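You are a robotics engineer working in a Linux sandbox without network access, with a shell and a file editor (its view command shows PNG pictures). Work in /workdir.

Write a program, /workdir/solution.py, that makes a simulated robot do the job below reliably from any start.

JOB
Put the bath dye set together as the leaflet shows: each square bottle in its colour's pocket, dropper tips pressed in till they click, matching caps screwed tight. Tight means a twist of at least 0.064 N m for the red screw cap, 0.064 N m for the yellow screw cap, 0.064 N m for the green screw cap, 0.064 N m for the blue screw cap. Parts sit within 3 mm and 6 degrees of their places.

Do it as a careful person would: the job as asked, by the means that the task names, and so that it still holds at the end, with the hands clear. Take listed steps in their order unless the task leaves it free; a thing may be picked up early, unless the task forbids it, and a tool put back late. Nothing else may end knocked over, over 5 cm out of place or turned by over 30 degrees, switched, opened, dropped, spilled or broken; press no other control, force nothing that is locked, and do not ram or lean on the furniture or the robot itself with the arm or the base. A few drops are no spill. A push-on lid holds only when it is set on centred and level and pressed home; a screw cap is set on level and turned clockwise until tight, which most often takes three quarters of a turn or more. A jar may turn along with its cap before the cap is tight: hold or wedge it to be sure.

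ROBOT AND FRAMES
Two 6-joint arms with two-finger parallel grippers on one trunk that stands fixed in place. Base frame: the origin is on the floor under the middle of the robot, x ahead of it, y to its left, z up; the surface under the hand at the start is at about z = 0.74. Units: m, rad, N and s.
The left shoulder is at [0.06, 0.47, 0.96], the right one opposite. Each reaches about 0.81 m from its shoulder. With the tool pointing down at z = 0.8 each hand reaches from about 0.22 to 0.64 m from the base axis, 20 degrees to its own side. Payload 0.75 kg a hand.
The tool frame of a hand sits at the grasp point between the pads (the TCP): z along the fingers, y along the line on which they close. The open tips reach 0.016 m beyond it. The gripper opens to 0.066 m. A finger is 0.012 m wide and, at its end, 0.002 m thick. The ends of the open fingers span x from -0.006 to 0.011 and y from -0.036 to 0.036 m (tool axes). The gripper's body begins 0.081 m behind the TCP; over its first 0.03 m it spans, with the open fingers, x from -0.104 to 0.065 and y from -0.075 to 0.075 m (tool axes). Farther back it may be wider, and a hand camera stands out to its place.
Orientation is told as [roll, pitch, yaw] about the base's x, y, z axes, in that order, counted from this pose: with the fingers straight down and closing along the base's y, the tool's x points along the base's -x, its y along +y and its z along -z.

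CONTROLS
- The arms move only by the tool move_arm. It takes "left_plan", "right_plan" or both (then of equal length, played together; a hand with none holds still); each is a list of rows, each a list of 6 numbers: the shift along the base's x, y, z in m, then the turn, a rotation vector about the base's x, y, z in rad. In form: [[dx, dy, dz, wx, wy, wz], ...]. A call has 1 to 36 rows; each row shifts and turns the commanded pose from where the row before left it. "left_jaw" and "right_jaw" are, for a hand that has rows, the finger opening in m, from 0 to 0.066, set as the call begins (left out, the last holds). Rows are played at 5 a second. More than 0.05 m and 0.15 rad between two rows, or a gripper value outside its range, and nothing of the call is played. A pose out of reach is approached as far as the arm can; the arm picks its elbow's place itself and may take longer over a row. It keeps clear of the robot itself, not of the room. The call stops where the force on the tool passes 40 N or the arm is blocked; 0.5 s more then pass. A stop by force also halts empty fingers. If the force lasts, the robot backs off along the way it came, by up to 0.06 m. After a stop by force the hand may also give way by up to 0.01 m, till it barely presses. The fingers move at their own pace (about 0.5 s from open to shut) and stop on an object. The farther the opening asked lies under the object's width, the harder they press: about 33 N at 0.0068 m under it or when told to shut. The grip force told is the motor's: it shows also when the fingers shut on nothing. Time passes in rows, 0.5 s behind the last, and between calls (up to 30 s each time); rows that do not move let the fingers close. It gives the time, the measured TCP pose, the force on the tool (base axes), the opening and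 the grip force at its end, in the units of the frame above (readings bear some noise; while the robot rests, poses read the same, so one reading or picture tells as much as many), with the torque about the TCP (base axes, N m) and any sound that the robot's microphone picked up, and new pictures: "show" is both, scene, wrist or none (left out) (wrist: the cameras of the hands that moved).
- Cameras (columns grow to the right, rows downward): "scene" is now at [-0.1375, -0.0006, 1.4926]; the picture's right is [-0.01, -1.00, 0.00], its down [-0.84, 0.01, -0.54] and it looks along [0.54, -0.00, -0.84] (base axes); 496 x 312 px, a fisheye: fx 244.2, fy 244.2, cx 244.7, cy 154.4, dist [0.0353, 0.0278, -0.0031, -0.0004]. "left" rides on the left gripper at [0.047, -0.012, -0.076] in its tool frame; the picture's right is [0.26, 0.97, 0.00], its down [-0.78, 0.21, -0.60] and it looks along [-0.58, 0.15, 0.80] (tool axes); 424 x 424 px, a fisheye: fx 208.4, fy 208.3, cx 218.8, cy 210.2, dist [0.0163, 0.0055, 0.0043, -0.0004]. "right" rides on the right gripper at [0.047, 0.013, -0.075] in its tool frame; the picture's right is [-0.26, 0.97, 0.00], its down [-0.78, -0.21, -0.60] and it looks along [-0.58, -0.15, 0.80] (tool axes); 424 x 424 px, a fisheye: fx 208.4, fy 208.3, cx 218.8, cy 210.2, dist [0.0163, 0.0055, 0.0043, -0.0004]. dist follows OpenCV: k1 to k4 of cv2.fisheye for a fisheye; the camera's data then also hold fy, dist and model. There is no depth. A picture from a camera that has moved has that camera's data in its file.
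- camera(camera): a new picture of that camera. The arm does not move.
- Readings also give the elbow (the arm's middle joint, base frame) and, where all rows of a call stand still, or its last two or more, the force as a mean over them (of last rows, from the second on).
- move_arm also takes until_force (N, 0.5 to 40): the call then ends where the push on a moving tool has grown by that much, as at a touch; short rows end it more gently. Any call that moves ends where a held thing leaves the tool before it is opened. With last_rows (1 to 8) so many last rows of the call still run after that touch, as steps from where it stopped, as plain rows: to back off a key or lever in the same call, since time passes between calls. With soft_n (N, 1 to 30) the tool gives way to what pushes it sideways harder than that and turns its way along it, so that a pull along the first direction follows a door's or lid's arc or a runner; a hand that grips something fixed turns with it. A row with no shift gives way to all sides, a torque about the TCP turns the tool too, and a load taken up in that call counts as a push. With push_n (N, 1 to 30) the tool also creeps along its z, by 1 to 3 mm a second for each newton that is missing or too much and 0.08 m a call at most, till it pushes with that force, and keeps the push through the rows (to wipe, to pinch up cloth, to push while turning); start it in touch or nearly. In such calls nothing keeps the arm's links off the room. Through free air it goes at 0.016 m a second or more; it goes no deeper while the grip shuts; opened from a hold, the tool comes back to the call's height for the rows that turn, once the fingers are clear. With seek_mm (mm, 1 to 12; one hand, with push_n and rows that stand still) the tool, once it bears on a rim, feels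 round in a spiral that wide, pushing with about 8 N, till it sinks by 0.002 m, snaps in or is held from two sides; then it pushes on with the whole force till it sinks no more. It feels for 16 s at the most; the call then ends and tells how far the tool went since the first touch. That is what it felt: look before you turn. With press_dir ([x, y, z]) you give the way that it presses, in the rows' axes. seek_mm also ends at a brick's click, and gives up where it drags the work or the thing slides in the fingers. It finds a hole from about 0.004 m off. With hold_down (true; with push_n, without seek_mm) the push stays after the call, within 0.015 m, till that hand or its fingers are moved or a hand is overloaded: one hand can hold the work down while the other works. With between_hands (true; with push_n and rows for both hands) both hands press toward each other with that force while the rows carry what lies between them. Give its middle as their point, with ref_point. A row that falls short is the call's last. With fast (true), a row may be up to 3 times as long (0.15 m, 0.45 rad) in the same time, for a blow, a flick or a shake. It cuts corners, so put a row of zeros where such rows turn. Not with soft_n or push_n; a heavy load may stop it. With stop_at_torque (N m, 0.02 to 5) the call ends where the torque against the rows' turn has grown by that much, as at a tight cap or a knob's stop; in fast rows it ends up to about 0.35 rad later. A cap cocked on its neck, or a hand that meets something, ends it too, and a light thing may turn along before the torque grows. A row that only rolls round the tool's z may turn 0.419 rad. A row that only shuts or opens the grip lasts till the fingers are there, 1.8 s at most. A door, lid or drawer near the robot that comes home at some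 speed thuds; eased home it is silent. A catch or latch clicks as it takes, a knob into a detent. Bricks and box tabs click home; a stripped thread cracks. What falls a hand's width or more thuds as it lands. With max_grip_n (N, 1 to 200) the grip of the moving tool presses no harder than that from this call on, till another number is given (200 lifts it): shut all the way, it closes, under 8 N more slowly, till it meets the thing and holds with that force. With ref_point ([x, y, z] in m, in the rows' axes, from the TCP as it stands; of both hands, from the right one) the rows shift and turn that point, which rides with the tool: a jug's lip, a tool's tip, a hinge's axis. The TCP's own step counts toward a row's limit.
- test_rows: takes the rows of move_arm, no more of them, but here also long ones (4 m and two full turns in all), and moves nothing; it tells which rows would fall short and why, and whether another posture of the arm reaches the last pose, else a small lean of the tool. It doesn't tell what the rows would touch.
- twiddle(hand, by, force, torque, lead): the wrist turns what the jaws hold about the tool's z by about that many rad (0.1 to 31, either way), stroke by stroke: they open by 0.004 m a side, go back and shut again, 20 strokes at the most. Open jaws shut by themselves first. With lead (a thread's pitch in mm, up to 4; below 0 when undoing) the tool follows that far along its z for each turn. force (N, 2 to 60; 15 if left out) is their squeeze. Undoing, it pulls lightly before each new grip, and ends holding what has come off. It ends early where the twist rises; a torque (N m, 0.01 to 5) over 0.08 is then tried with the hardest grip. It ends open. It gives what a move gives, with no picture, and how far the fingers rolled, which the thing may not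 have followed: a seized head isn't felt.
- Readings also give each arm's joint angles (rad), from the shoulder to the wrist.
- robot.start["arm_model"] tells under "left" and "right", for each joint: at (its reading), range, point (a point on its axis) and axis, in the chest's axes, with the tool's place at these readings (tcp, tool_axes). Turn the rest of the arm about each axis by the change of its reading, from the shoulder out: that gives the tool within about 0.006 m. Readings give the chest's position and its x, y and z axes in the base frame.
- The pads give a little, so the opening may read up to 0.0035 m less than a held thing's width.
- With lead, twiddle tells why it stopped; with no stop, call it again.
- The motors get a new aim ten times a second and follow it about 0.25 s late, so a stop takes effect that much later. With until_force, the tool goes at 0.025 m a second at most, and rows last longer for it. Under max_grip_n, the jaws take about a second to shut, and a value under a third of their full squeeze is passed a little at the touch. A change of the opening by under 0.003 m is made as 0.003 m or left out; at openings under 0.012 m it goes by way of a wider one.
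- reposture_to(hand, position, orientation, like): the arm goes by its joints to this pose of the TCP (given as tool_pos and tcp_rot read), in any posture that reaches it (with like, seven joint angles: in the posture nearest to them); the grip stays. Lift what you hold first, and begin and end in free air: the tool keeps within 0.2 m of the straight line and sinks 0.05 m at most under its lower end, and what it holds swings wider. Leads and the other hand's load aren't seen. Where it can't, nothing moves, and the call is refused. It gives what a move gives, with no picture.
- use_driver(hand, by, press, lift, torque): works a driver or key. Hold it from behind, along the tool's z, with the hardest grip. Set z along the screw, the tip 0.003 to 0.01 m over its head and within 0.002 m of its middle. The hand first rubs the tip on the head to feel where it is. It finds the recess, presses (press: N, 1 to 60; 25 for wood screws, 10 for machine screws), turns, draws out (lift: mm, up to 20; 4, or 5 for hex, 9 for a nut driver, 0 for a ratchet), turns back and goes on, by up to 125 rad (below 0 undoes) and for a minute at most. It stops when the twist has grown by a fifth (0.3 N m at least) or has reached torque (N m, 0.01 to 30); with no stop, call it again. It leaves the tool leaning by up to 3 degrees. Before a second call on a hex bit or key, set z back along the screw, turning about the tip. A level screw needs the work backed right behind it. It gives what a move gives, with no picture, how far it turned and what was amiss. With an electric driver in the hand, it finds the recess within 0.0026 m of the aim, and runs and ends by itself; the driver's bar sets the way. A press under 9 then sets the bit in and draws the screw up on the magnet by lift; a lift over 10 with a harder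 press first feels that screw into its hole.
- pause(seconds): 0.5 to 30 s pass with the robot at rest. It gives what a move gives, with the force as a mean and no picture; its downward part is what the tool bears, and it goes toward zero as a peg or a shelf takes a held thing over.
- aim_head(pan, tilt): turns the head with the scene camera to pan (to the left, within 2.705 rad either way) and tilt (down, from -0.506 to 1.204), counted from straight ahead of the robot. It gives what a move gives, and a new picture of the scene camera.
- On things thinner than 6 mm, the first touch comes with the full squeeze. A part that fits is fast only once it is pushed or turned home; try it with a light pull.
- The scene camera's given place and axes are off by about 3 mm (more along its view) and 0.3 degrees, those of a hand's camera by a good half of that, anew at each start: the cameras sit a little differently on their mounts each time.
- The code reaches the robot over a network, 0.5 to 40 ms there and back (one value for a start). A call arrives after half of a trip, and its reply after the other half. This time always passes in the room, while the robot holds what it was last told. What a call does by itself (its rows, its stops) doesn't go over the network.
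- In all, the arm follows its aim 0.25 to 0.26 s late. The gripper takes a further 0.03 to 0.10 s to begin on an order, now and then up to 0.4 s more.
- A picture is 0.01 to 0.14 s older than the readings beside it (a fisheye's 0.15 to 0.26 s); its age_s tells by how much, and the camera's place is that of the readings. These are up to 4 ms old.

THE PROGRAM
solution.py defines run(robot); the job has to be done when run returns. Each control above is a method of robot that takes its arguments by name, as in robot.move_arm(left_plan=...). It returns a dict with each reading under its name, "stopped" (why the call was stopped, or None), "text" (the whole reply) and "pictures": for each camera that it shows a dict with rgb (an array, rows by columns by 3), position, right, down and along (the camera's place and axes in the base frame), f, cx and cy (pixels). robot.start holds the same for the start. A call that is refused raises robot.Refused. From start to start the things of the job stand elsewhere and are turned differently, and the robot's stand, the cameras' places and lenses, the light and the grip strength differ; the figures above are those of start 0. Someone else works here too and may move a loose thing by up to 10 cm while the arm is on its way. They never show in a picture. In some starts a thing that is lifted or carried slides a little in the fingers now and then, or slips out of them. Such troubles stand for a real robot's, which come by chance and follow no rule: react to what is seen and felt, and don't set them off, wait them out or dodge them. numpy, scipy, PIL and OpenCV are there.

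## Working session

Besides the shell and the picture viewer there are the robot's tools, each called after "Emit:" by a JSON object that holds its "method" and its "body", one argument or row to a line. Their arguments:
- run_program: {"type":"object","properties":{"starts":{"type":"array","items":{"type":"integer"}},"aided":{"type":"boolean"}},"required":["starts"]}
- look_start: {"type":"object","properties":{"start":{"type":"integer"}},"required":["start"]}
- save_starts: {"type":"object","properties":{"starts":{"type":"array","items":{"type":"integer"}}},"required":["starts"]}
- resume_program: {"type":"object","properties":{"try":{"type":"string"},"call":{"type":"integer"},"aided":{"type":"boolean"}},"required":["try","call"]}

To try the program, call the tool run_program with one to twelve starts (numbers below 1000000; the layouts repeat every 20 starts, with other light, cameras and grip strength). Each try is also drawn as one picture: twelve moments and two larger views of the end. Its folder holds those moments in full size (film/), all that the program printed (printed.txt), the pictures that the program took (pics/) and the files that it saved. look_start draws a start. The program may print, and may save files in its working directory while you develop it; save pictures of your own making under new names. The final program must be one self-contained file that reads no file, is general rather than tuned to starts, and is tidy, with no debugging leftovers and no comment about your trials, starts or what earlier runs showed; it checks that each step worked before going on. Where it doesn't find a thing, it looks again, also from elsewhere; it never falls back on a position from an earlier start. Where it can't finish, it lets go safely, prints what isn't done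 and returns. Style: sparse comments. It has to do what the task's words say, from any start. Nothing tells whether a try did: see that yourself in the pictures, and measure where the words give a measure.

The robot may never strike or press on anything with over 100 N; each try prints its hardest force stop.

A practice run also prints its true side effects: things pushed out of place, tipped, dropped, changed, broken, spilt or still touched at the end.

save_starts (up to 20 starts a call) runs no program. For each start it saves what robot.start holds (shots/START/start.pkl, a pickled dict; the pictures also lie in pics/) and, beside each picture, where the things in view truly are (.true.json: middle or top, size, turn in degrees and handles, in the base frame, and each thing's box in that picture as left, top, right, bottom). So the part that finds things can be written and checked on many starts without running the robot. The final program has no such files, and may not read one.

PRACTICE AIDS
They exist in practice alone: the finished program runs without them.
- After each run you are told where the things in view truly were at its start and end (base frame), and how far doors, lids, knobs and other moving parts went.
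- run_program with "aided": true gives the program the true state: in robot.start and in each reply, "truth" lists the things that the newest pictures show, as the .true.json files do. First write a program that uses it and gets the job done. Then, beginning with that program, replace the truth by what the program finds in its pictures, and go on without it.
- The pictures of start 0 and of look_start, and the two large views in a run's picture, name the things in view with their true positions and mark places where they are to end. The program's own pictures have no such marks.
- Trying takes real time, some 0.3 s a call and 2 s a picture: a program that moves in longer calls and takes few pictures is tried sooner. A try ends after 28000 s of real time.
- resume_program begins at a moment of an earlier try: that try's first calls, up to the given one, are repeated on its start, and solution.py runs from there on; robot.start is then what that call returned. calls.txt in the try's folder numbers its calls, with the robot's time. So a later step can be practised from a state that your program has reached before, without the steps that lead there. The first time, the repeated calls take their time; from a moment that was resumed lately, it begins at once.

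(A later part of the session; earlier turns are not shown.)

Emit:
{"method": "run_program", "body": {
  "starts": [13,8,25,4,6,11,14,15,17,18],
  "aided": true
}}

```text
start 13: the program ran to its end; ended at 1346 s after 1026 calls; force stops 0; side effects: none; picture: runs/030_start13/film.png
truly, at the start (base frame, m): dye stand middle [0.512, 0.023, 0.757], turned -90.0 degrees; red stock bottle middle [0.445, 0.326, 0.782], turned -83.0 degrees; yellow stock bottle middle [0.436, 0.458, 0.782], turned -91.0 degrees; green stock bottle middle [0.45, 0.26, 0.782], turned -82.0 degrees; blue stock bottle middle [0.441, 0.392, 0.782], turned -88.0 degrees; dropper tip middle [0.518, -0.191, 0.764], turned -93.0 degrees; red screw cap middle [0.453, -0.242, 0.764], turned -93.0 degrees; dropper tip middle [0.516, -0.247, 0.764], turned -93.0 degrees; yellow screw cap middle [0.447, -0.362, 0.764], turned -93.0 degrees; dropper tip middle [0.513, -0.303, 0.764], turned -93.0 degrees; green screw cap middle [0.456, -0.182, 0.764], turned -93.0 degrees; dropper tip middle [0.51, -0.359, 0.764], turned -93.0 degrees; blue screw cap middle [0.45, -0.302, 0.764], turned -93.0 degrees; cap tray middle [0.479, -0.273, 0.748], turned -93.0 degrees; bottle tray middle [0.443, 0.359, 0.745], turned -86.0 degrees; measuring jug middle [0.665, -0.175, 0.812], turned -90.0 degrees
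truly, at the end (base frame, m): dye stand middle [0.483, 0.022, 0.757], turned -97.0 degrees; red stock bottle middle [0.502, 0.113, 0.788], turned -7.0 degrees; yellow stock bottle middle [0.495, 0.052, 0.788], turned -95.0 degrees; green stock bottle middle [0.486, -0.009, 0.788], turned -7.0 degrees; blue stock bottle middle [0.478, -0.071, 0.788], turned -8.0 degrees; red screw cap middle [0.502, 0.113, 0.833], turned 124.0 degrees; yellow screw cap middle [0.495, 0.052, 0.833], turned 127.0 degrees; green screw cap middle [0.486, -0.009, 0.833], turned 64.0 degrees; blue screw cap middle [0.478, -0.071, 0.833], turned 80.0 degrees; bottle tray middle [0.443, 0.359, 0.745], turned -86.0 degrees; cap tray middle [0.479, -0.273, 0.748], turned -93.0 degrees; dye set leaflet middle [0.615, 0.38, 0.873], turned -90.0 degrees
.2, 0.3] Mz -0.02 gap 27.3 g 12.2
[992 1285.0]       bear 0.0 right p [436.57 -27.1  837.4 ] err [ 0.4   0.15 -0.68] [ 0.09 -0.23  0.85] F [-0.3, -1.6, -0.2] Mz 0.09 gap 27.2 g 12.1 q5 0.50 lag 13.1 strain 0.124
[993 1285.9]       bear 0.0 right p [436.78 -27.   836.92] err [ 0.56  0.49 -1.16] [ 0.2  -0.31  1.22] F [7.6, 7.1, 5.1] Mz 0.19 gap 26.8 g 11.1 q5 0.74 lag 19.5 strain 0.212
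[995 1287.7]    open right p [436.99 -26.9  837.03] F [1.1, 2.5, -0.4] Mz 0.0 gap 39.7 g 0.2
[995 1287.7]    screwed 13.0
[998 1290.4]    v100 fit sight_stand 216/270 at [428.99  65.58 774.74] moved [0.39 0.06 0.34] [ 0.06 -0.05 -0.05]
[998 1290.4]       cap rate 0.74 [ 0.4  0.4 -0.1]
[998 1290.4]    v100 fit sight_cap 99/155 at [435.46 -27.45 813.85] moved [-0.01  0.12  0.52] [ 0.12  0.   -0.  ]
[998 1290.4]    cap height 0.5
[998 1290.4]    tightened blue screw cap [0.432, -0.033, 0.833] y84 t0
[1000 1294.8]    match 0.87 [428.  65. 774.] yaw -90.0
[1000 1294.8]    v101 fit find_stand 265/310 at [428.28  65.53 774.11] moved [0.28 0.53 0.11] [ 0.14  0.02 -0.36]
[1000 1294.8] SNAP return
[1000 1294.8] == slide [428.28  65.53 774.  ] yaw -90.4 [[428.28  24.91 774.  ]
 [488.79  24.91 774.  ]]
[1003 1305.2]    v102 fit sight_stand 243/244 at [428.41  63.03 773.89] moved [ 0.13 -2.51 -0.11] [-0.07 -0.03 -0.18]
[1006 1308.8]    v103 fit sight_stand 159/168 at [428.01  62.88 773.83] moved [-0.4  -0.14 -0.07] [-0.    0.   -0.06]
[1007 1309.8]    settled left p [435.08  93.05 825.48] err [-0.75 -0.62 -0.67] [-0.23  0.11 -0.02] F [6.1, -5.7, -1.9] Mz -0.07 gap 47.1 g 0.0
[1009 1312.8]    shut left p [435.34  92.78 805.57] F [2.1, -0.2, 9.3] Mz -0.03 gap 33.1 g 32.9
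[1015 1323.7]    dragged left p [433.3   50.17 808.83] err [-2.11 -4.44  1.46] [ 1.18 -1.1   1.14] F [2.1, 10.7, 4.7] Mz 0.12 gap 33.1 g 32.9
[1021 1337.1]    dragged left p [498.6   53.93 807.94] err [ 2.68 -0.68  0.57] [-0.73  0.79 -2.59] F [-16.7, 2.6, 1.6] Mz -0.16 gap 33.1 g 32.7
[1023 1339.0]    open left p [497.89  54.64 805.51] F [4.6, -3.2, -0.2] Mz -0.01 gap 45.1 g 0.0
[1026 1345.6]    match 0.86 [486.15  26.78 774.  ] yaw -96.0
[1026 1345.6]    v104 fit find_stand 272/304 at [486.5   27.11 774.12] moved [0.35 0.33 0.12] [ 0.04  0.05 -0.87]
[1026 1345.6]    pulled [486.5   27.11 774.  ] yaw -96.9 dye stand [0.483, 0.022, 0.757] y-97 t0; bottle tray [0.443, 0.359, 0.745] y-86 t0; cap tray [0.479, -0.273, 0.748] y-93 t0
The set is complete.
[1026 1345.6] max rss MB 143 cpu 84.509925963
[1026 1345.6] END pictures 106

start 8: the program ran to its end; ended at 908 s after 806 calls; force stops 0; side effects: stock yellow cap is still touched; picture: runs/030_start8/film.png
truly, at the start (base frame, m): dye stand middle [0.329, 0.126, 0.757], turned -88.0 degrees; red stock bottle middle [0.229, 0.398, 0.782], turned -79.0 degrees; yellow stock bottle middle [0.212, 0.529, 0.782], turned -87.0 degrees; green stock bottle middle [0.238, 0.333, 0.782], turned -78.0 degrees; blue stock bottle middle [0.221, 0.464, 0.782], turned -84.0 degrees; dropper tip middle [0.296, -0.1, 0.764], turned -91.0 degrees; red screw cap middle [0.231, -0.153, 0.764], turned -91.0 degrees; dropper tip middle [0.294, -0.156, 0.764], turned -91.0 degrees; yellow screw cap middle [0.228, -0.273, 0.764], turned -91.0 degrees; dropper tip middle [0.293, -0.212, 0.764], turned -91.0 degrees; green screw cap middle [0.233, -0.093, 0.764], turned -91.0 degrees; dropper tip middle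 [0.291, -0.268, 0.764], turned -91.0 degrees; blue screw cap middle [0.23, -0.213, 0.764], turned -91.0 degrees; measuring jug middle [0.465, -0.075, 0.812], turned -90.0 degrees; cap tray middle [0.259, -0.183, 0.748], turned -91.0 degrees; bath bomb middle [0.52, -0.25, 0.768], turned -90.0 degrees
truly, at the end (base frame, m): dye stand middle [0.329, 0.125, 0.757], turned -88.0 degrees; red stock bottle middle [0.333, 0.219, 0.788], turned 0.0 degrees; yellow stock bottle middle [0.336, 0.156, 0.788], turned 2.0 degrees; green stock bottle middle [0.339, 0.096, 0.788], turned 2.0 degrees; blue stock bottle middle [0.341, 0.033, 0.788], turned -178.0 degrees; red screw cap middle [0.333, 0.219, 0.833], turned -24.0 degrees; dropper tip middle [0.336, 0.156, 0.834], turned 90.0 degrees; yellow screw cap middle [0.229, -0.27, 0.765], turned -91.0 degrees; dropper tip middle [0.339, 0.096, 0.834], turned 92.0 degrees; green screw cap middle [0.233, -0.093, 0.764], turned -91.0 degrees; dropper tip middle [0.341, 0.033, 0.834], turned -89.0 degrees; blue screw cap middle [0.23, -0.213, 0.764], turned -91.0 degrees; cap tray middle [0.259, -0.183, 0.748], turned -91.0 degrees; bottle tray middle [0.225, 0.431, 0.745], turned -82.0 degrees; drying tray middle [0.482, -0.325, 0.747], turned -90.0 degrees; dye set leaflet middle [0.415, 0.48, 0.873], turned -90.0 degrees
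   v82 fit sight 111/156 at [ 222.57 -272.78  746.16] moved [-0.31  0.29  0.88] [-0.18 -0.31  0.  ]
[778 879.5]       in tool [ 1.24 -1.55 61.62] 
[779 880.9] move_arm TEXT right hand out of reach, approached as far as the arm can: row 4 (row 4: the arm would meet the robot's body; short by 0.007 m and 0.0 rad)
Trying again: the right arm was stopped: it cannot get there.
[781 882.8]    open right p [ 221.15 -272.93  804.36] F [0.9, 2.4, -1.5] Mz 0.04 gap 55.6 g 0.0
[784 888.3] SNAP yellow cap
[784 888.3] == pick right yellow cap [ 222.57 -272.78  746.16] yaw -89.9
[785 889.4]    open right p [ 220.32 -399.88  977.16] F [4.2, 1.7, 0.3] Mz 0.02 gap 43.7 g 0.1
[787 889.4]    not admitted [ 221.83 -272.11  773.16] yaw -42.5
[788 889.4]    not admitted [ 222.57 -271.78  773.16] yaw -90.0
[789 889.4]    not admitted [ 222.57 -273.78  773.16] yaw 90.0
[792 889.4]    not admitted [ 178.02 -266.43  836.16] yaw -8.1
[798 901.2]       scan cap yellow 0.018 [(0.87, [223.0, -273.0])]
[798 901.2]    v83 fit sight 133/158 at [ 223.27 -272.71  746.32] moved [-0.08  0.07  0.15] [ 0.2  -0.01  0.  ]
[798 901.2]       in tool [19.44 -0.03 85.67] yellow screw cap [0.229, -0.272, 0.764] y-92 t0
[799 902.5]    settled right p [ 222.61 -272.96  809.76] err [ 0.33 -0.39 -1.56] [-0.1   0.14  0.06] F [-1.8, -2.5, 0.9] Mz 0.0 gap 43.7 g 0.1
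[801 903.5]       scan cap yellow 0.005 [(0.87, [223.0, -273.0])]
[801 903.5]    v84 fit sight 117/155 at [ 223.28 -273.06  745.98] moved [ 0.01 -0.35 -0.33] [0.14 0.06 0.  ]
[801 903.5]       in tool [-0.22  0.77 63.65] 
[802 904.8]       start foot err [1.23 1.31 8.15] sag [-2.22 18.86  1.69 -0.15  1.78 -5.43] play [ 2.7  20.77  7.02  2.02  4.83  2.08]
[803 905.5]       step foot err [-0.41 -0.64  6.27] [-0.55  0.57 -0.52] F [-0.9, -2.0, 1.6] q-aim [-2.09  1.68  1.5  -3.2  -2.01  6.26]
[804 906.2]       step foot err [0.12 0.36 3.51] [-0.38  0.47 -0.1 ] F [-0.8, -2.1, 2.9] q-aim [-1.68  0.78  1.61 -1.78  5.78 -1.04]
[805 906.9]       step foot err [0.39 1.23 0.97] [-0.28  0.35 -0.09] F [-0.8, -1.2, 2.5] q-aim [-0.46 -1.13  1.86  2.18  2.06 -0.76]
[805 906.9]    lowered left 1.0 right p [ 222.74 -271.64  790.95] err [0.45 1.28 0.97] [-0.28  0.35 -0.09] F [-0.8, -1.2, 2.5] Mz 0.04 gap 43.7 g 0.0
[806 908.4]    shut right p [ 222.93 -271.53  790.75] F [-3.4, -2.3, 4.9] Mz 0.01 gap 22.3 g 24.9
Trying again: the fingers missed the yellow cap.
[806 908.4] ABORT too many setbacks
[806 908.4] max rss MB 145 cpu 60.865764058
[806 908.4] END pictures 86

start 25: the program ran to its end; ended at 1200 s after 882 calls; force stops 0; side effects: none; picture: runs/030_start25/film.png
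truly, at the start (base frame, m): dye stand middle [0.467, 0.019, 0.757], turned -93.0 degrees; red stock bottle middle [0.382, 0.3, 0.782], turned -87.0 degrees; yellow stock bottle middle [0.383, 0.432, 0.782], turned -95.0 degrees; green stock bottle middle [0.382, 0.234, 0.782], turned -86.0 degrees; blue stock bottle middle [0.382, 0.366, 0.782], turned -92.0 degrees; dropper tip middle [0.419, -0.193, 0.764], turned -90.0 degrees; red screw cap middle [0.357, -0.248, 0.764], turned -90.0 degrees; dropper tip middle [0.42, -0.249, 0.764], turned -90.0 degrees; yellow screw cap middle [0.358, -0.368, 0.764], turned -90.0 degrees; dropper tip middle [0.42, -0.305, 0.764], turned -90.0 degrees; green screw cap middle [0.356, -0.188, 0.764], turned -90.0 degrees; dropper tip middle [0.421, -0.361, 0.764], turned -90.0 degrees; blue screw cap middle [0.357, -0.308, 0.764], turned -90.0 degrees; cap tray middle [0.385, -0.277, 0.748], turned -90.0 degrees; bottle tray middle [0.382, 0.333, 0.745], turned -90.0 degrees; spare cup middle [0.63, 0.09, 0.763], turned -90.0 degrees
truly, at the end (base frame, m): dye stand middle [0.501, 0.001, 0.757], turned -95.0 degrees; red stock bottle middle [0.516, 0.093, 0.788], turned -5.0 degrees; yellow stock bottle middle [0.511, 0.031, 0.788], turned -95.0 degrees; green stock bottle middle [0.506, -0.031, 0.788], turned -6.0 degrees; blue stock bottle middle [0.501, -0.091, 0.788], turned -5.0 degrees; dropper tip middle [0.501, -0.091, 0.834], turned -94.0 degrees; red screw cap middle [0.516, 0.093, 0.833], turned 129.0 degrees; yellow screw cap middle [0.511, 0.031, 0.833], turned 85.0 degrees; dropper tip middle [0.506, -0.031, 0.834], turned -95.0 degrees; green screw cap middle [0.506, -0.031, 0.833], turned -96.0 degrees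; blue screw cap middle [0.501, -0.091, 0.833], turned -95.0 degrees; bottle tray middle [0.383, 0.333, 0.745], turned -90.0 degrees; cap tray middle [0.387, -0.276, 0.748], turned -90.0 degrees; dye set leaflet middle [0.565, 0.38, 0.873], turned -90.0 degrees
ettled right p [386.28 -87.6  837.49] err [-0.25 -0.55  0.15] [-0.29  0.16 -0.52] F [3.9, 3.9, -1.2] Mz -0.05 gap 40.2 g 0.1
[847 1137.5]    shut right p [386.99 -87.05 837.35] F [-1.3, -0.9, -0.7] Mz 0.01 gap 26.6 g 12.0
[848 1138.5]       bear 0.0 right p [388.1  -88.14 837.46] err [ 1.35 -1.2   0.12] [-0.12 -0.18  1.32] F [1.5, -0.8, 4.6] Mz 0.19 gap 27.2 g 13.9 q5 -1.08 lag 14.5 strain 0.182
[850 1140.3]    open right p [388.1  -88.04 837.46] F [1.1, 1.1, -0.2] Mz 0.03 gap 40.0 g 0.1
[850 1140.3]    screwed 13.0
[853 1143.1]    v88 fit sight_stand 176/226 at [396.97   4.56 774.27] moved [-0.02  0.32 -0.25] [-0.14  0.07 -0.13]
[853 1143.1]       cap rate 0.62 [-0.4 -0.4 -1. ]
[853 1143.1]    v88 fit sight_cap 112/156 at [386.63 -87.82 811.5 ] moved [-0.34 -0.42 -0.82] [ 0.02 -0.17 -0.  ]
[853 1143.1]    cap height -0.8
[853 1143.1]    tightened blue screw cap [0.388, -0.092, 0.833] y-101 t0
[855 1149.6]    match 0.85 [394.74   3.93 774.  ] yaw -102.0
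[855 1149.6]    v89 fit find_stand 257/294 at [395.73   3.83 774.13] moved [ 0.99 -0.1   0.13] [0.09 0.09 1.86]
[855 1149.6] SNAP return
[855 1149.6] == slide [395.73   3.83 774.  ] yaw -100.1 [[395.73   8.69 774.  ]
 [500.2    8.69 774.  ]]
[858 1161.0]    v90 fit sight_stand 219/272 at [395.66   4.45 774.09] moved [-0.08  0.62  0.09] [ 0.03  0.   -0.5 ]
[861 1164.5]    v91 fit sight_stand 173/185 at [395.67   4.17 773.91] moved [ 0.02 -0.27 -0.18] [ 0.06  0.02 -0.  ]
[863 1166.4]    settled right p [395.86 -36.01 823.11] err [ 0.01 -0.47 -1.03] [-0.19  0.02  0.35] F [5.9, 6.2, -1.4] Mz 0.01 gap 47.0 g 0.0
[865 1169.5]    shut right p [395.48 -35.2  803.89] F [3.5, 2.2, 8.4] Mz 0.02 gap 33.2 g 26.3
[871 1175.6]    dragged right p [396.66 -31.8  804.06] err [ 1.94 -0.75 -0.95] [-0.45 -0.05 -0.63] F [3.4, -6.2, -2.0] Mz 0.06 gap 33.2 g 25.7
[877 1190.9]    dragged right p [503.43 -33.91 804.27] err [ 4.26 -2.86 -0.75] [0.78 1.36 2.56] F [-11.5, 0.8, 3.5] Mz 0.32 gap 33.4 g 25.3
[879 1192.8]    open right p [502.69 -35.68 799.9 ] F [7.9, 7.2, 0.0] Mz 0.04 gap 45.4 g 0.0
[882 1199.5]    match 0.86 [498.56   1.34 774.  ] yaw -96.0
[882 1199.5]    v92 fit find_stand 274/310 at [498.33   3.64 774.06] moved [-0.23  2.3   0.06] [0.04 0.04 1.76]
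[882 1199.5]    pulled [498.33   3.64 774.  ] yaw -94.2 dye stand [0.501, 0.001, 0.757] y-95 t0; bottle tray [0.383, 0.333, 0.745] y-90 t0; cap tray [0.387, -0.276, 0.748] y-90 t0
The set is complete.
[882 1199.5] max rss MB 142 cpu 81.863934783
[882 1199.5] END pictures 94

start 4: the program ran to its end; ended at 1180 s after 900 calls; force stops 0; side effects: none; picture: runs/030_start4/film.png
truly, at the start (base frame, m): dye stand middle [0.371, 0.123, 0.757], turned -94.0 degrees; red stock bottle middle [0.263, 0.429, 0.782], turned -98.0 degrees; yellow stock bottle middle [0.288, 0.559, 0.782], turned -106.0 degrees; green stock bottle middle [0.251, 0.364, 0.782], turned -97.0 degrees; blue stock bottle middle [0.276, 0.494, 0.782], turned -103.0 degrees; dropper tip middle [0.368, -0.115, 0.764], turned -99.0 degrees; red screw cap middle [0.298, -0.158, 0.764], turned -99.0 degrees; dropper tip middle [0.359, -0.17, 0.764], turned -99.0 degrees; yellow screw cap middle [0.278, -0.276, 0.764], turned -99.0 degrees; dropper tip middle [0.351, -0.225, 0.764], turned -99.0 degrees; green screw cap middle [0.307, -0.099, 0.764], turned -99.0 degrees; dropper tip middle [0.342, -0.281, 0.764], turned -99.0 degrees; blue screw cap middle [0.288, -0.217, 0.764], turned -99.0 degrees; spare cup middle [0.515, 0.09, 0.763], turned -90.0 degrees; spare cup middle [0.53, 0.19, 0.763], turned -90.0 degrees; measuring jug middle [0.515, -0.075, 0.812], turned -90.0 degrees
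truly, at the end (base frame, m): dye stand middle [0.371, 0.123, 0.757], turned -94.0 degrees; red stock bottle middle [0.386, 0.215, 0.788], turned 173.0 degrees; yellow stock bottle middle [0.382, 0.154, 0.788], turned -97.0 degrees; green stock bottle middle [0.377, 0.092, 0.788], turned 173.0 degrees; blue stock bottle middle [0.372, 0.03, 0.788], turned 173.0 degrees; red screw cap middle [0.386, 0.215, 0.833], turned 163.0 degrees; yellow screw cap middle [0.381, 0.154, 0.833], turned 163.0 degrees; green screw cap middle [0.377, 0.092, 0.833], turned 71.0 degrees; blue screw cap middle [0.372, 0.03, 0.833], turned 72.0 degrees; bottle tray middle [0.27, 0.461, 0.745], turned -101.0 degrees; dye set leaflet middle [0.465, 0.48, 0.873], turned -90.0 degrees; cap tray middle [0.321, -0.192, 0.748], turned -99.0 degrees; drying tray middle [0.532, -0.325, 0.747], turned -90.0 degrees; bath bomb middle [0.56, -0.405, 0.768], turned -90.0 degrees; bath bomb middle [0.575, -0.33, 0.768], turned -90.0 degrees; spare cup middle [0.53, 0.19, 0.763], turned -90.0 degrees
truly, parts that move: lamp head turns from 0 (shut) to 45 (open) degrees: 0.2 at the start, 0.2 to 0.2 on the way, 0.2 at the end
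p 27.2 g 10.6
[881 1153.6]       bear 0.0 left p [380.3   33.61 840.03] err [ 0.18  0.83 -0.21] [-0.04 -0.25  0.55] F [-1.1, 2.6, 0.3] Mz 0.04 gap 27.2 g 11.1 q5 0.99 lag 9.7 strain 0.078
[882 1155.4]       bear 0.0 left p [380.4   33.31 840.04] err [0.53 1.21 0.16] [-0.13 -0.31  0.23] F [-1.6, 2.7, 0.0] Mz 0.01 gap 27.2 g 10.7 q5 0.24 lag 3.1 strain 0.024
[883 1157.1]       bear 0.0 left p [379.89  33.1  840.25] err [0.68 1.33 0.73] [-0.15 -0.37  0.54] F [-1.5, 1.6, -1.1] Mz 0.05 gap 27.2 g 10.5 q5 -0.51 lag 8.8 strain 0.078
[884 1158.0]       bear 0.0 left p [379.69  32.9  840.35] err [0.73 1.12 0.94] [-0.18 -0.32  0.59] F [-1.0, 0.9, 1.0] Mz 0.04 gap 27.2 g 10.6 q5 -0.75 lag 9.0 strain 0.074
[885 1159.0]       bear 0.0 left p [379.49  32.81 840.23] err [0.77 0.95 0.95] [-0.15 -0.24  0.69] F [2.1, -3.3, 0.1] Mz 0.11 gap 27.2 g 11.0 q5 -1.00 lag 10.5 strain 0.118
[886 1159.9]       bear 0.0 left p [379.39  32.82 840.12] err [0.88 0.83 0.95] [-0.2  -0.14  0.8 ] F [0.9, -0.9, -0.5] Mz 0.12 gap 27.2 g 10.9 q5 -1.25 lag 11.0 strain 0.126
[887 1160.8]       bear 0.0 left p [378.59  32.11 840.12] err [ 0.25 -0.06  0.99] [-0.23 -0.15  0.75] F [-0.8, -0.9, 0.0] Mz 0.17 gap 27.4 g 11.7 q5 -1.50 lag 11.8 strain 0.156
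[889 1162.6]    open left p [378.77  32.   838.54] F [4.0, -5.3, -0.6] Mz -0.01 gap 40.3 g 0.1
[890 1165.5]       bear 0 left p [378.98  31.8  840.23] err [-0.48 -0.02  1.1 ] [-0.4  -0.24 -0.35] F [-2.2, 2.5, -0.8] Mz -0.02 gap 40.3 g 0.1 q5 -0.26 lag -6.7 strain -0.050
[891 1166.4]    settled left p [379.48  31.68 839.86] err [-0.05 -0.17  0.73] [-0.33 -0.41 -0.09] F [-3.1, 4.8, 0.8] Mz -0.05 gap 40.3 g 0.1
[893 1169.7]    shut left p [379.97  31.79 839.27] F [-1.2, 2.3, 0.3] Mz -0.01 gap 26.8 g 12.9
[894 1170.6]       bear 0.0 left p [379.5   32.93 840.09] err [0.21 1.15 0.96] [-0.15  0.    1.17] F [-2.7, 3.0, 0.2] Mz 0.16 gap 27.3 g 14.5 q5 -0.42 lag 17.2 strain 0.183
[896 1172.5]    open left p [379.99  33.13 840.2 ] F [-0.4, 3.1, -0.7] Mz -0.02 gap 40.2 g 0.0
[896 1172.5]    screwed 13.0
[899 1175.2]    v90 fit sight_stand 181/199 at [379.81 126.64 774.87] moved [ 0.46  0.32 -0.42] [ 0.12 -0.05 -0.1 ]
[899 1175.2]       cap rate 0.68 [0.4 0.4 0.8]
[899 1175.2]    v90 fit sight_cap 99/155 at [380.04  33.27 813.78] moved [0.64 0.29 0.26] [-0.11  0.05 -0.  ]
[899 1175.2]    cap height 0.3
[899 1175.2]    tightened blue screw cap [0.372, 0.03, 0.833] y72 t0
The set is complete.
[900 1179.5] max rss MB 133 cpu 66.900477389
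[900 1179.5] END pictures 92

start 6: the program ran to its end; ended at 1215 s after 884 calls; force stops 0; side effects: none; picture: runs/030_start6/film.png
truly, at the start (base frame, m): dye stand middle [0.44, 0.071, 0.757], turned -92.0 degrees; red stock bottle middle [0.365, 0.345, 0.782], turned -82.0 degrees; yellow stock bottle middle [0.354, 0.476, 0.782], turned -90.0 degrees; green stock bottle middle [0.37, 0.279, 0.782], turned -81.0 degrees; blue stock bottle middle [0.36, 0.411, 0.782], turned -87.0 degrees; dropper tip middle [0.469, -0.17, 0.764], turned -100.0 degrees; red screw cap middle [0.397, -0.212, 0.764], turned -100.0 degrees; dropper tip middle [0.459, -0.225, 0.764], turned -100.0 degrees; yellow screw cap middle [0.376, -0.33, 0.764], turned -100.0 degrees; dropper tip middle [0.449, -0.28, 0.764], turned -100.0 degrees; green screw cap middle [0.408, -0.153, 0.764], turned -100.0 degrees; dropper tip middle [0.439, -0.335, 0.764], turned -100.0 degrees; blue screw cap middle [0.387, -0.271, 0.764], turned -100.0 degrees; cap tray middle [0.42, -0.247, 0.748], turned -100.0 degrees; drying tray middle [0.632, -0.375, 0.747], turned -90.0 degrees; measuring jug middle [0.615, -0.125, 0.812], turned -90.0 degrees
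truly, at the end (base frame, m): dye stand middle [0.439, 0.068, 0.757], turned -97.0 degrees; red stock bottle middle [0.457, 0.159, 0.788], turned -7.0 degrees; yellow stock bottle middle [0.45, 0.097, 0.788], turned -96.0 degrees; green stock bottle middle [0.442, 0.037, 0.788], turned -7.0 degrees; blue stock bottle middle [0.435, -0.025, 0.788], turned -7.0 degrees; red screw cap middle [0.457, 0.159, 0.833], turned 160.0 degrees; yellow screw cap middle [0.45, 0.097, 0.833], turned 70.0 degrees; green screw cap middle [0.442, 0.037, 0.833], turned 70.0 degrees; blue screw cap middle [0.435, -0.025, 0.833], turned -110.0 degrees; bottle tray middle [0.362, 0.378, 0.745], turned -85.0 degrees; cap tray middle [0.42, -0.246, 0.748], turned -100.0 degrees; dye set leaflet middle [0.565, 0.43, 0.873], turned -90.0 degrees
847 1158.0]    settled right p [401.66 -31.86 840.02] err [0.43 0.22 1.72] [ 0.09  0.05 -0.3 ] F [1.6, 2.1, 2.8] Mz 0.01 gap 39.7 g 0.1
[849 1161.2]    shut right p [401.36 -31.66 839.71] F [-0.9, -2.5, -0.4] Mz 0.05 gap 27.0 g 11.2
[850 1162.2]       bear 0.0 right p [402.16 -31.27 839.71] err [0.76 0.99 1.42] [ 0.09 -0.07  1.14] F [1.8, 0.2, 0.5] Mz 0.14 gap 27.3 g 12.3 q5 0.25 lag 17.6 strain 0.176
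[852 1164.0]    open right p [402.27 -30.97 839.73] F [2.7, 2.8, -0.1] Mz 0.03 gap 40.3 g 0.0
[852 1164.0]    screwed 12.875
[855 1166.7]    v89 fit sight_stand 222/251 at [395.33  59.18 774.17] moved [-0.67 -0.49 -0.59] [-0.02  0.15  0.09]
[855 1166.7]       cap rate 0.77 [ 0.4 -0.4 -0.1]
[855 1166.7]    v89 fit sight_cap 114/155 at [400.21 -33.81 813.32] moved [ 0.   -0.47  0.59] [ 0.11 -0.09  0.  ]
[855 1166.7]    cap height 0.6
[855 1166.7]    tightened blue screw cap [0.397, -0.035, 0.833] y-108 t0
[857 1170.8]    match 0.86 [395.  62. 774.] yaw -90.0
[857 1170.8]    v90 fit find_stand 283/314 at [395.57  60.58 774.06] moved [ 0.57 -1.42  0.06] [ 0.04 -0.02 -1.65]
[857 1170.8] SNAP return
[857 1170.8] == slide [395.57  60.58 774.  ] yaw -91.7 [[395.57  73.25 774.  ]
 [445.38  73.25 774.  ]]
[860 1179.8]    v91 fit sight_stand 300/312 at [397.89  62.36 774.4 ] moved [2.32 1.77 0.4 ] [-0.03 -0.02 -0.41]
[863 1183.5]    v92 fit sight_stand 197/201 at [397.55  62.32 774.6 ] moved [-0.34 -0.04  0.19] [ 0.05  0.06 -0.1 ]
[865 1185.4]    settled left p [406.51  89.62 826.55] err [ 0.41  0.01 -0.06] [0.03 0.23 0.28] F [0.3, -0.2, -3.1] Mz 0.04 gap 47.1 g 0.0
[867 1188.4]    shut left p [406.67  88.74 808.  ] F [1.9, -1.2, 8.6] Mz 0.0 gap 33.2 g 32.8
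[873 1195.8]    dragged left p [403.06  98.52 811.54] err [-1.91 -1.5   2.19] [-1.24  0.09 -0.52] F [-2.1, -11.0, 3.3] Mz 0.13 gap 33.2 g 32.8
[879 1207.0]    dragged left p [456.29  99.88 809.91] err [ 1.5  -0.14  0.55] [-1.    0.69 -1.91] F [-14.2, 1.0, 1.3] Mz -0.2 gap 33.2 g 32.8
[881 1208.9]    open left p [456.22  99.28 811.62] F [-4.3, 3.3, -1.0] Mz 0.0 gap 45.0 g 0.0
[884 1214.8]    match 0.87 [442.49  70.58 774.  ] yaw -96.0
[884 1214.8]    v93 fit find_stand 242/302 at [441.68  70.36 774.06] moved [-0.82 -0.22  0.06] [ 0.08 -0.01 -0.47]
[884 1214.8]    pulled [441.68  70.36 774.  ] yaw -96.5 dye stand [0.439, 0.068, 0.757] y-97 t0; bottle tray [0.362, 0.378, 0.745] y-85 t0; cap tray [0.42, -0.246, 0.748] y-100 t0
The set is complete.
[884 1214.8] max rss MB 145 cpu 76.189938088
[884 1214.8] END pictures 95

start 11: the program ran to its end; ended at 1204 s after 915 calls; force stops 0; side effects: none; picture: runs/030_start11/film.png
truly, at the start (base frame, m): dye stand middle [0.332, 0.166, 0.757], turned -89.0 degrees; red stock bottle middle [0.239, 0.483, 0.782], turned -87.0 degrees; yellow stock bottle middle [0.239, 0.615, 0.782], turned -95.0 degrees; green stock bottle middle [0.239, 0.417, 0.782], turned -86.0 degrees; blue stock bottle middle [0.239, 0.549, 0.782], turned -92.0 degrees; dropper tip middle [0.321, -0.065, 0.764], turned -86.0 degrees; red screw cap middle [0.262, -0.123, 0.764], turned -86.0 degrees; dropper tip middle [0.325, -0.121, 0.764], turned -86.0 degrees; yellow screw cap middle [0.27, -0.243, 0.764], turned -86.0 degrees; dropper tip middle [0.329, -0.177, 0.764], turned -86.0 degrees; green screw cap middle [0.258, -0.063, 0.764], turned -86.0 degrees; dropper tip middle [0.332, -0.233, 0.764], turned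 -86.0 degrees; blue screw cap middle [0.266, -0.183, 0.764], turned -86.0 degrees; measuring jug middle [0.465, -0.025, 0.812], turned -90.0 degrees; cap tray middle [0.292, -0.151, 0.748], turned -86.0 degrees; spare cup middle [0.48, 0.24, 0.763], turned -90.0 degrees
truly, at the end (base frame, m): dye stand middle [0.333, 0.166, 0.757], turned -89.0 degrees; red stock bottle middle [0.339, 0.259, 0.788], turned -92.0 degrees; yellow stock bottle middle [0.34, 0.197, 0.788], turned -92.0 degrees; green stock bottle middle [0.341, 0.135, 0.788], turned -2.0 degrees; blue stock bottle middle [0.342, 0.073, 0.788], turned 178.0 degrees; red screw cap middle [0.339, 0.259, 0.833], turned 133.0 degrees; yellow screw cap middle [0.34, 0.197, 0.833], turned 134.0 degrees; green screw cap middle [0.341, 0.135, 0.833], turned -88.0 degrees; blue screw cap middle [0.342, 0.073, 0.833], turned 91.0 degrees; bottle tray middle [0.239, 0.516, 0.745], turned -90.0 degrees; dye set leaflet middle [0.415, 0.53, 0.873], turned -90.0 degrees; cap tray middle [0.291, -0.143, 0.748], turned -87.0 degrees; bath bomb middle [0.51, -0.355, 0.768], turned -90.0 degrees; spare cup middle [0.48, 0.24, 0.763], turned -90.0 degrees; drying tray middle [0.482, -0.275, 0.747], turned -90.0 degrees; bath bomb middle [0.525, -0.28, 0.768], turned -90.0 degrees
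 1.12] [-1.38  0.39  0.76] F [-0.2, -1.2, 1.8] Mz 0.09 gap 27.2 g 12.8 q5 -1.15 lag 8.9 strain 0.098
[890 1171.4]       bear 0.0 left p [341.67  71.06 839.96] err [-0.47 -1.54  1.22] [-1.27  0.52  0.47] F [-1.8, 3.8, 0.4] Mz 0.11 gap 27.5 g 13.0 q5 -1.41 lag 3.3 strain 0.075
[891 1172.4]       bear 0.0 left p [341.86  71.37 839.85] err [-0.13 -1.44  1.11] [-1.23  0.48  0.99] F [-1.1, 1.2, 0.2] Mz 0.14 gap 26.9 g 10.7 q5 -1.65 lag 12.6 strain 0.146
[893 1174.4]    open left p [341.35  69.97 839.78] F [1.4, -1.4, 0.3] Mz -0.02 gap 39.7 g 0.0
[894 1177.0]       bear 0 left p [344.26  71.6  840.63] err [ 1.32 -0.68  1.89] [-1.35  0.21 -0.26] F [-1.0, 3.3, 0.6] Mz 0.01 gap 39.7 g 0.1 q5 -0.53 lag -10.4 strain -0.057
[896 1178.8]    settled left p [342.91  72.23 837.67] err [-0.1  -0.06 -1.07] [-0.49  0.11  0.05] F [-3.3, 4.4, 0.7] Mz -0.03 gap 39.7 g 0.0
[898 1182.3]    shut left p [342.91  72.13 837.77] F [0.9, -2.6, 0.4] Mz 0.01 gap 27.2 g 10.3
[899 1183.8]       bear 0.0 left p [342.79  72.44 838.05] err [ 0.02  0.15 -0.69] [-0.36  0.02  1.02] F [-2.2, 2.7, -3.3] Mz 0.14 gap 26.6 g 12.4 q5 -0.67 lag 14.8 strain 0.159
[901 1185.6]    open left p [342.69  72.12 838.38] F [-1.5, 2.5, -1.3] Mz 0.0 gap 39.7 g 0.2
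[902 1187.9]       bear 0 left p [343.64  73.05 838.62] err [ 0.07  0.48 -0.11] [-0.05 -0.06 -0.44] F [-2.5, 3.3, -0.8] Mz -0.02 gap 39.7 g 0.0 q5 0.19 lag -7.1 strain -0.053
[903 1188.8]    settled left p [343.82  73.46 837.8 ] err [ 0.2   0.84 -0.94] [ 0.29 -0.1   0.17] F [-2.9, 3.0, 0.3] Mz 0.0 gap 39.7 g 0.3
[905 1192.1]    shut left p [344.02  73.29 837.97] F [-1.4, 1.1, 0.2] Mz 0.0 gap 26.9 g 11.3
[906 1193.1]       bear 0.0 left p [343.75  72.17 838.11] err [ 0.32 -0.28 -0.63] [ 0.06 -0.16  0.73] F [2.0, -3.0, 0.2] Mz 0.13 gap 27.5 g 11.4 q5 0.03 lag 18.9 strain 0.178
[908 1194.8]    open left p [344.15  72.4  838.08] F [0.8, -1.2, -0.5] Mz 0.02 gap 40.3 g 0.0
[908 1194.8]    screwed 13.375
[911 1197.6]    v85 fit sight_stand 189/223 at [333.81 166.76 774.94] moved [-0.06  0.01 -0.21] [-0.12  0.22 -0.12]
[911 1197.6]       cap rate 0.70 [-0.4  1.2  2.6]
[911 1197.6]    v85 fit sight_cap 107/155 at [342.95  73.93 813.93] moved [0.15 0.58 0.23] [-0.11  0.02 -0.  ]
[911 1197.6]    cap height 0.2
[911 1197.6]    tightened blue screw cap [0.342, 0.073, 0.833] y91 t0
[913 1199.6]    open left p [343.54  73.39 888.01] F [0.4, -0.5, -1.3] Mz 0.01 gap 52.2 g 0.0
The set is complete.
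[915 1204.0] max rss MB 133 cpu 63.152864054
[915 1204.0] END pictures 87

start 14: the program ran to its end; ended at 299 s after 214 calls; force stops 0; side effects: none; picture: runs/030_start14/film.png
truly, at the start (base frame, m): dye stand middle [0.435, 0.13, 0.757], turned -90.0 degrees; red stock bottle middle [0.316, 0.393, 0.782], turned -80.0 degrees; yellow stock bottle middle [0.301, 0.524, 0.782], turned -88.0 degrees; green stock bottle middle [0.324, 0.327, 0.782], turned -79.0 degrees; blue stock bottle middle [0.309, 0.458, 0.782], turned -85.0 degrees; dropper tip middle [0.383, -0.122, 0.764], turned -92.0 degrees; red screw cap middle [0.318, -0.174, 0.764], turned -92.0 degrees; dropper tip middle [0.381, -0.178, 0.764], turned -92.0 degrees; yellow screw cap middle [0.315, -0.294, 0.764], turned -92.0 degrees; dropper tip middle [0.38, -0.234, 0.764], turned -92.0 degrees; green screw cap middle [0.32, -0.114, 0.764], turned -92.0 degrees; dropper tip middle [0.378, -0.29, 0.764], turned -92.0 degrees; blue screw cap middle [0.317, -0.234, 0.764], turned -92.0 degrees; cap tray middle [0.345, -0.205, 0.748], turned -92.0 degrees; measuring jug middle [0.565, -0.075, 0.812], turned -90.0 degrees; spare cup middle [0.565, 0.09, 0.763], turned -90.0 degrees
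truly, at the end (base frame, m): dye stand middle [0.413, 0.134, 0.757], turned -89.0 degrees; red stock bottle middle [0.42, 0.227, 0.788], turned -1.0 degrees; yellow stock bottle middle [0.301, 0.524, 0.782], turned -88.0 degrees; green stock bottle middle [0.324, 0.327, 0.782], turned -79.0 degrees; blue stock bottle middle [0.309, 0.458, 0.782], turned -85.0 degrees; red screw cap middle [0.318, -0.174, 0.764], turned -92.0 degrees; yellow screw cap middle [0.315, -0.294, 0.764], turned -92.0 degrees; green screw cap middle [0.32, -0.114, 0.764], turned -92.0 degrees; blue screw cap middle [0.317, -0.234, 0.764], turned -92.0 degrees; bottle tray middle [0.312, 0.425, 0.745], turned -83.0 degrees; cap tray middle [0.345, -0.205, 0.748], turned -92.0 degrees; dye set leaflet middle [0.515, 0.48, 0.873], turned -90.0 degrees; drying tray middle [0.582, -0.325, 0.747], turned -90.0 degrees; bath bomb middle [0.61, -0.405, 0.768], turned -90.0 degrees
truly, parts that move: mould lid turns from 0 (shut) to 172 (open) degrees: -0 at the start, -0 to -0 on the way, -0 at the end; kitchen scale tare button slides from 0 (shut) to 2 (open) mm: -0 at the start, -0 to -0 on the way, -0 at the end; lamp head turns from 0 (shut) to 45 (open) degrees: 0.2 at the start, 0.2 to 0.2 on the way, 0.2 at the end
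 457.0])]
[167 235.2]       scan bottle yellow 0.18 []
[167 235.2]    noted [('green bottle', [319.0, 328.0]), ('blue bottle', [302.0, 457.0])]
[171 244.0]       scan bottle yellow 0.18 []
[171 244.0]    noted [('green bottle', [319.0, 328.0]), ('blue bottle', [302.0, 457.0])]
[174 247.3]       scan bottle yellow 0.18 []
[174 247.3]    noted [('green bottle', [319.0, 328.0]), ('blue bottle', [302.0, 457.0])]
[177 250.5]       scan bottle yellow 0.18 []
[177 250.5]    noted [('green bottle', [319.0, 328.0]), ('blue bottle', [302.0, 457.0])]
[180 254.6]       scan bottle yellow 0.18 []
[180 254.6]    noted [('green bottle', [319.0, 328.0]), ('blue bottle', [302.0, 457.0])]
[183 258.1]       scan bottle yellow 0.18 []
[183 258.1]    noted [('green bottle', [319.0, 328.0]), ('blue bottle', [302.0, 457.0])]
[186 261.2]       scan bottle yellow 0.18 []
[186 261.2]    noted [('green bottle', [319.0, 328.0]), ('blue bottle', [302.0, 457.0])]
[189 265.7]       scan bottle yellow 0.18 []
[189 265.7]    noted [('green bottle', [319.0, 328.0]), ('blue bottle', [302.0, 457.0])]
[192 268.9]       scan bottle yellow 0.18 []
[192 268.9]    noted [('green bottle', [319.0, 328.0]), ('blue bottle', [302.0, 457.0])]
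[195 272.4]       scan bottle yellow 0.18 []
[195 272.4]    noted [('green bottle', [319.0, 328.0]), ('blue bottle', [302.0, 457.0])]
[198 277.3]       scan bottle yellow 0.18 []
[198 277.3]    noted [('green bottle', [319.0, 328.0]), ('blue bottle', [302.0, 457.0])]
[201 280.6]       scan bottle yellow 0.18 []
[201 280.6]    noted [('green bottle', [319.0, 328.0]), ('blue bottle', [302.0, 457.0])]
[204 283.8]       scan bottle yellow 0.18 []
[204 283.8]    noted [('green bottle', [319.0, 328.0]), ('blue bottle', [302.0, 457.0])]
[207 288.2]       scan bottle yellow 0.18 []
[207 288.2]    noted [('green bottle', [319.0, 328.0]), ('blue bottle', [302.0, 457.0])]
[210 291.4]       scan bottle yellow 0.18 []
[210 291.4]    noted [('green bottle', [319.0, 328.0]), ('blue bottle', [302.0, 457.0])]
[213 294.6]       scan bottle yellow 0.18 []
[213 294.6]    noted [('green bottle', [319.0, 328.0]), ('blue bottle', [302.0, 457.0])]
Stopped: the yellow bottle is nowhere to be seen.
Not done: yellow bottle, green bottle, blue bottle, dropper tip of the red bottle, dropper tip of the yellow bottle, dropper tip of the green bottle, dropper tip of the blue bottle, red cap, yellow cap, green cap, blue cap.
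[214 298.5] max rss MB 136 cpu 54.414540999
[214 298.5] END pictures 56

start 15: the program ran to its end; ended at 1197 s after 875 calls; force stops 0; side effects: none; picture: runs/030_start15/film.png
truly, at the start (base frame, m): dye stand middle [0.435, 0.03, 0.757], turned -90.0 degrees; red stock bottle middle [0.311, 0.321, 0.782], turned -95.0 degrees; yellow stock bottle middle [0.33, 0.452, 0.782], turned -103.0 degrees; green stock bottle middle [0.301, 0.256, 0.782], turned -94.0 degrees; blue stock bottle middle [0.32, 0.386, 0.782], turned -100.0 degrees; dropper tip middle [0.419, -0.187, 0.764], turned -86.0 degrees; red screw cap middle [0.36, -0.246, 0.764], turned -86.0 degrees; dropper tip middle [0.423, -0.243, 0.764], turned -86.0 degrees; yellow screw cap middle [0.369, -0.365, 0.764], turned -86.0 degrees; dropper tip middle [0.427, -0.299, 0.764], turned -86.0 degrees; green screw cap middle [0.355, -0.186, 0.764], turned -86.0 degrees; dropper tip middle [0.431, -0.355, 0.764], turned -86.0 degrees; blue screw cap middle [0.364, -0.306, 0.764], turned -86.0 degrees; spare cup middle [0.565, -0.01, 0.763], turned -90.0 degrees; cap tray middle [0.39, -0.274, 0.748], turned -86.0 degrees; spare cup middle [0.58, 0.09, 0.763], turned -90.0 degrees
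truly, at the end (base frame, m): dye stand middle [0.435, 0.027, 0.757], turned -94.0 degrees; red stock bottle middle [0.449, 0.118, 0.788], turned 176.0 degrees; yellow stock bottle middle [0.445, 0.057, 0.788], turned -94.0 degrees; green stock bottle middle [0.44, -0.004, 0.788], turned -4.0 degrees; blue stock bottle middle [0.435, -0.066, 0.788], turned 176.0 degrees; red screw cap middle [0.449, 0.118, 0.833], turned 131.0 degrees; yellow screw cap middle [0.445, 0.057, 0.833], turned 131.0 degrees; green screw cap middle [0.44, -0.004, 0.833], turned -88.0 degrees; blue screw cap middle [0.435, -0.066, 0.833], turned -89.0 degrees; bottle tray middle [0.316, 0.354, 0.745], turned -98.0 degrees; cap tray middle [0.393, -0.273, 0.748], turned -85.0 degrees; dye set leaflet middle [0.515, 0.38, 0.873], turned -90.0 degrees; drying tray middle [0.582, -0.425, 0.747], turned -90.0 degrees
839.49] err [ 0.31 -0.87  1.49] [-0.04 -0.28  0.35] F [0.1, 0.0, -2.7] Mz 0.0 gap 39.8 g 0.2
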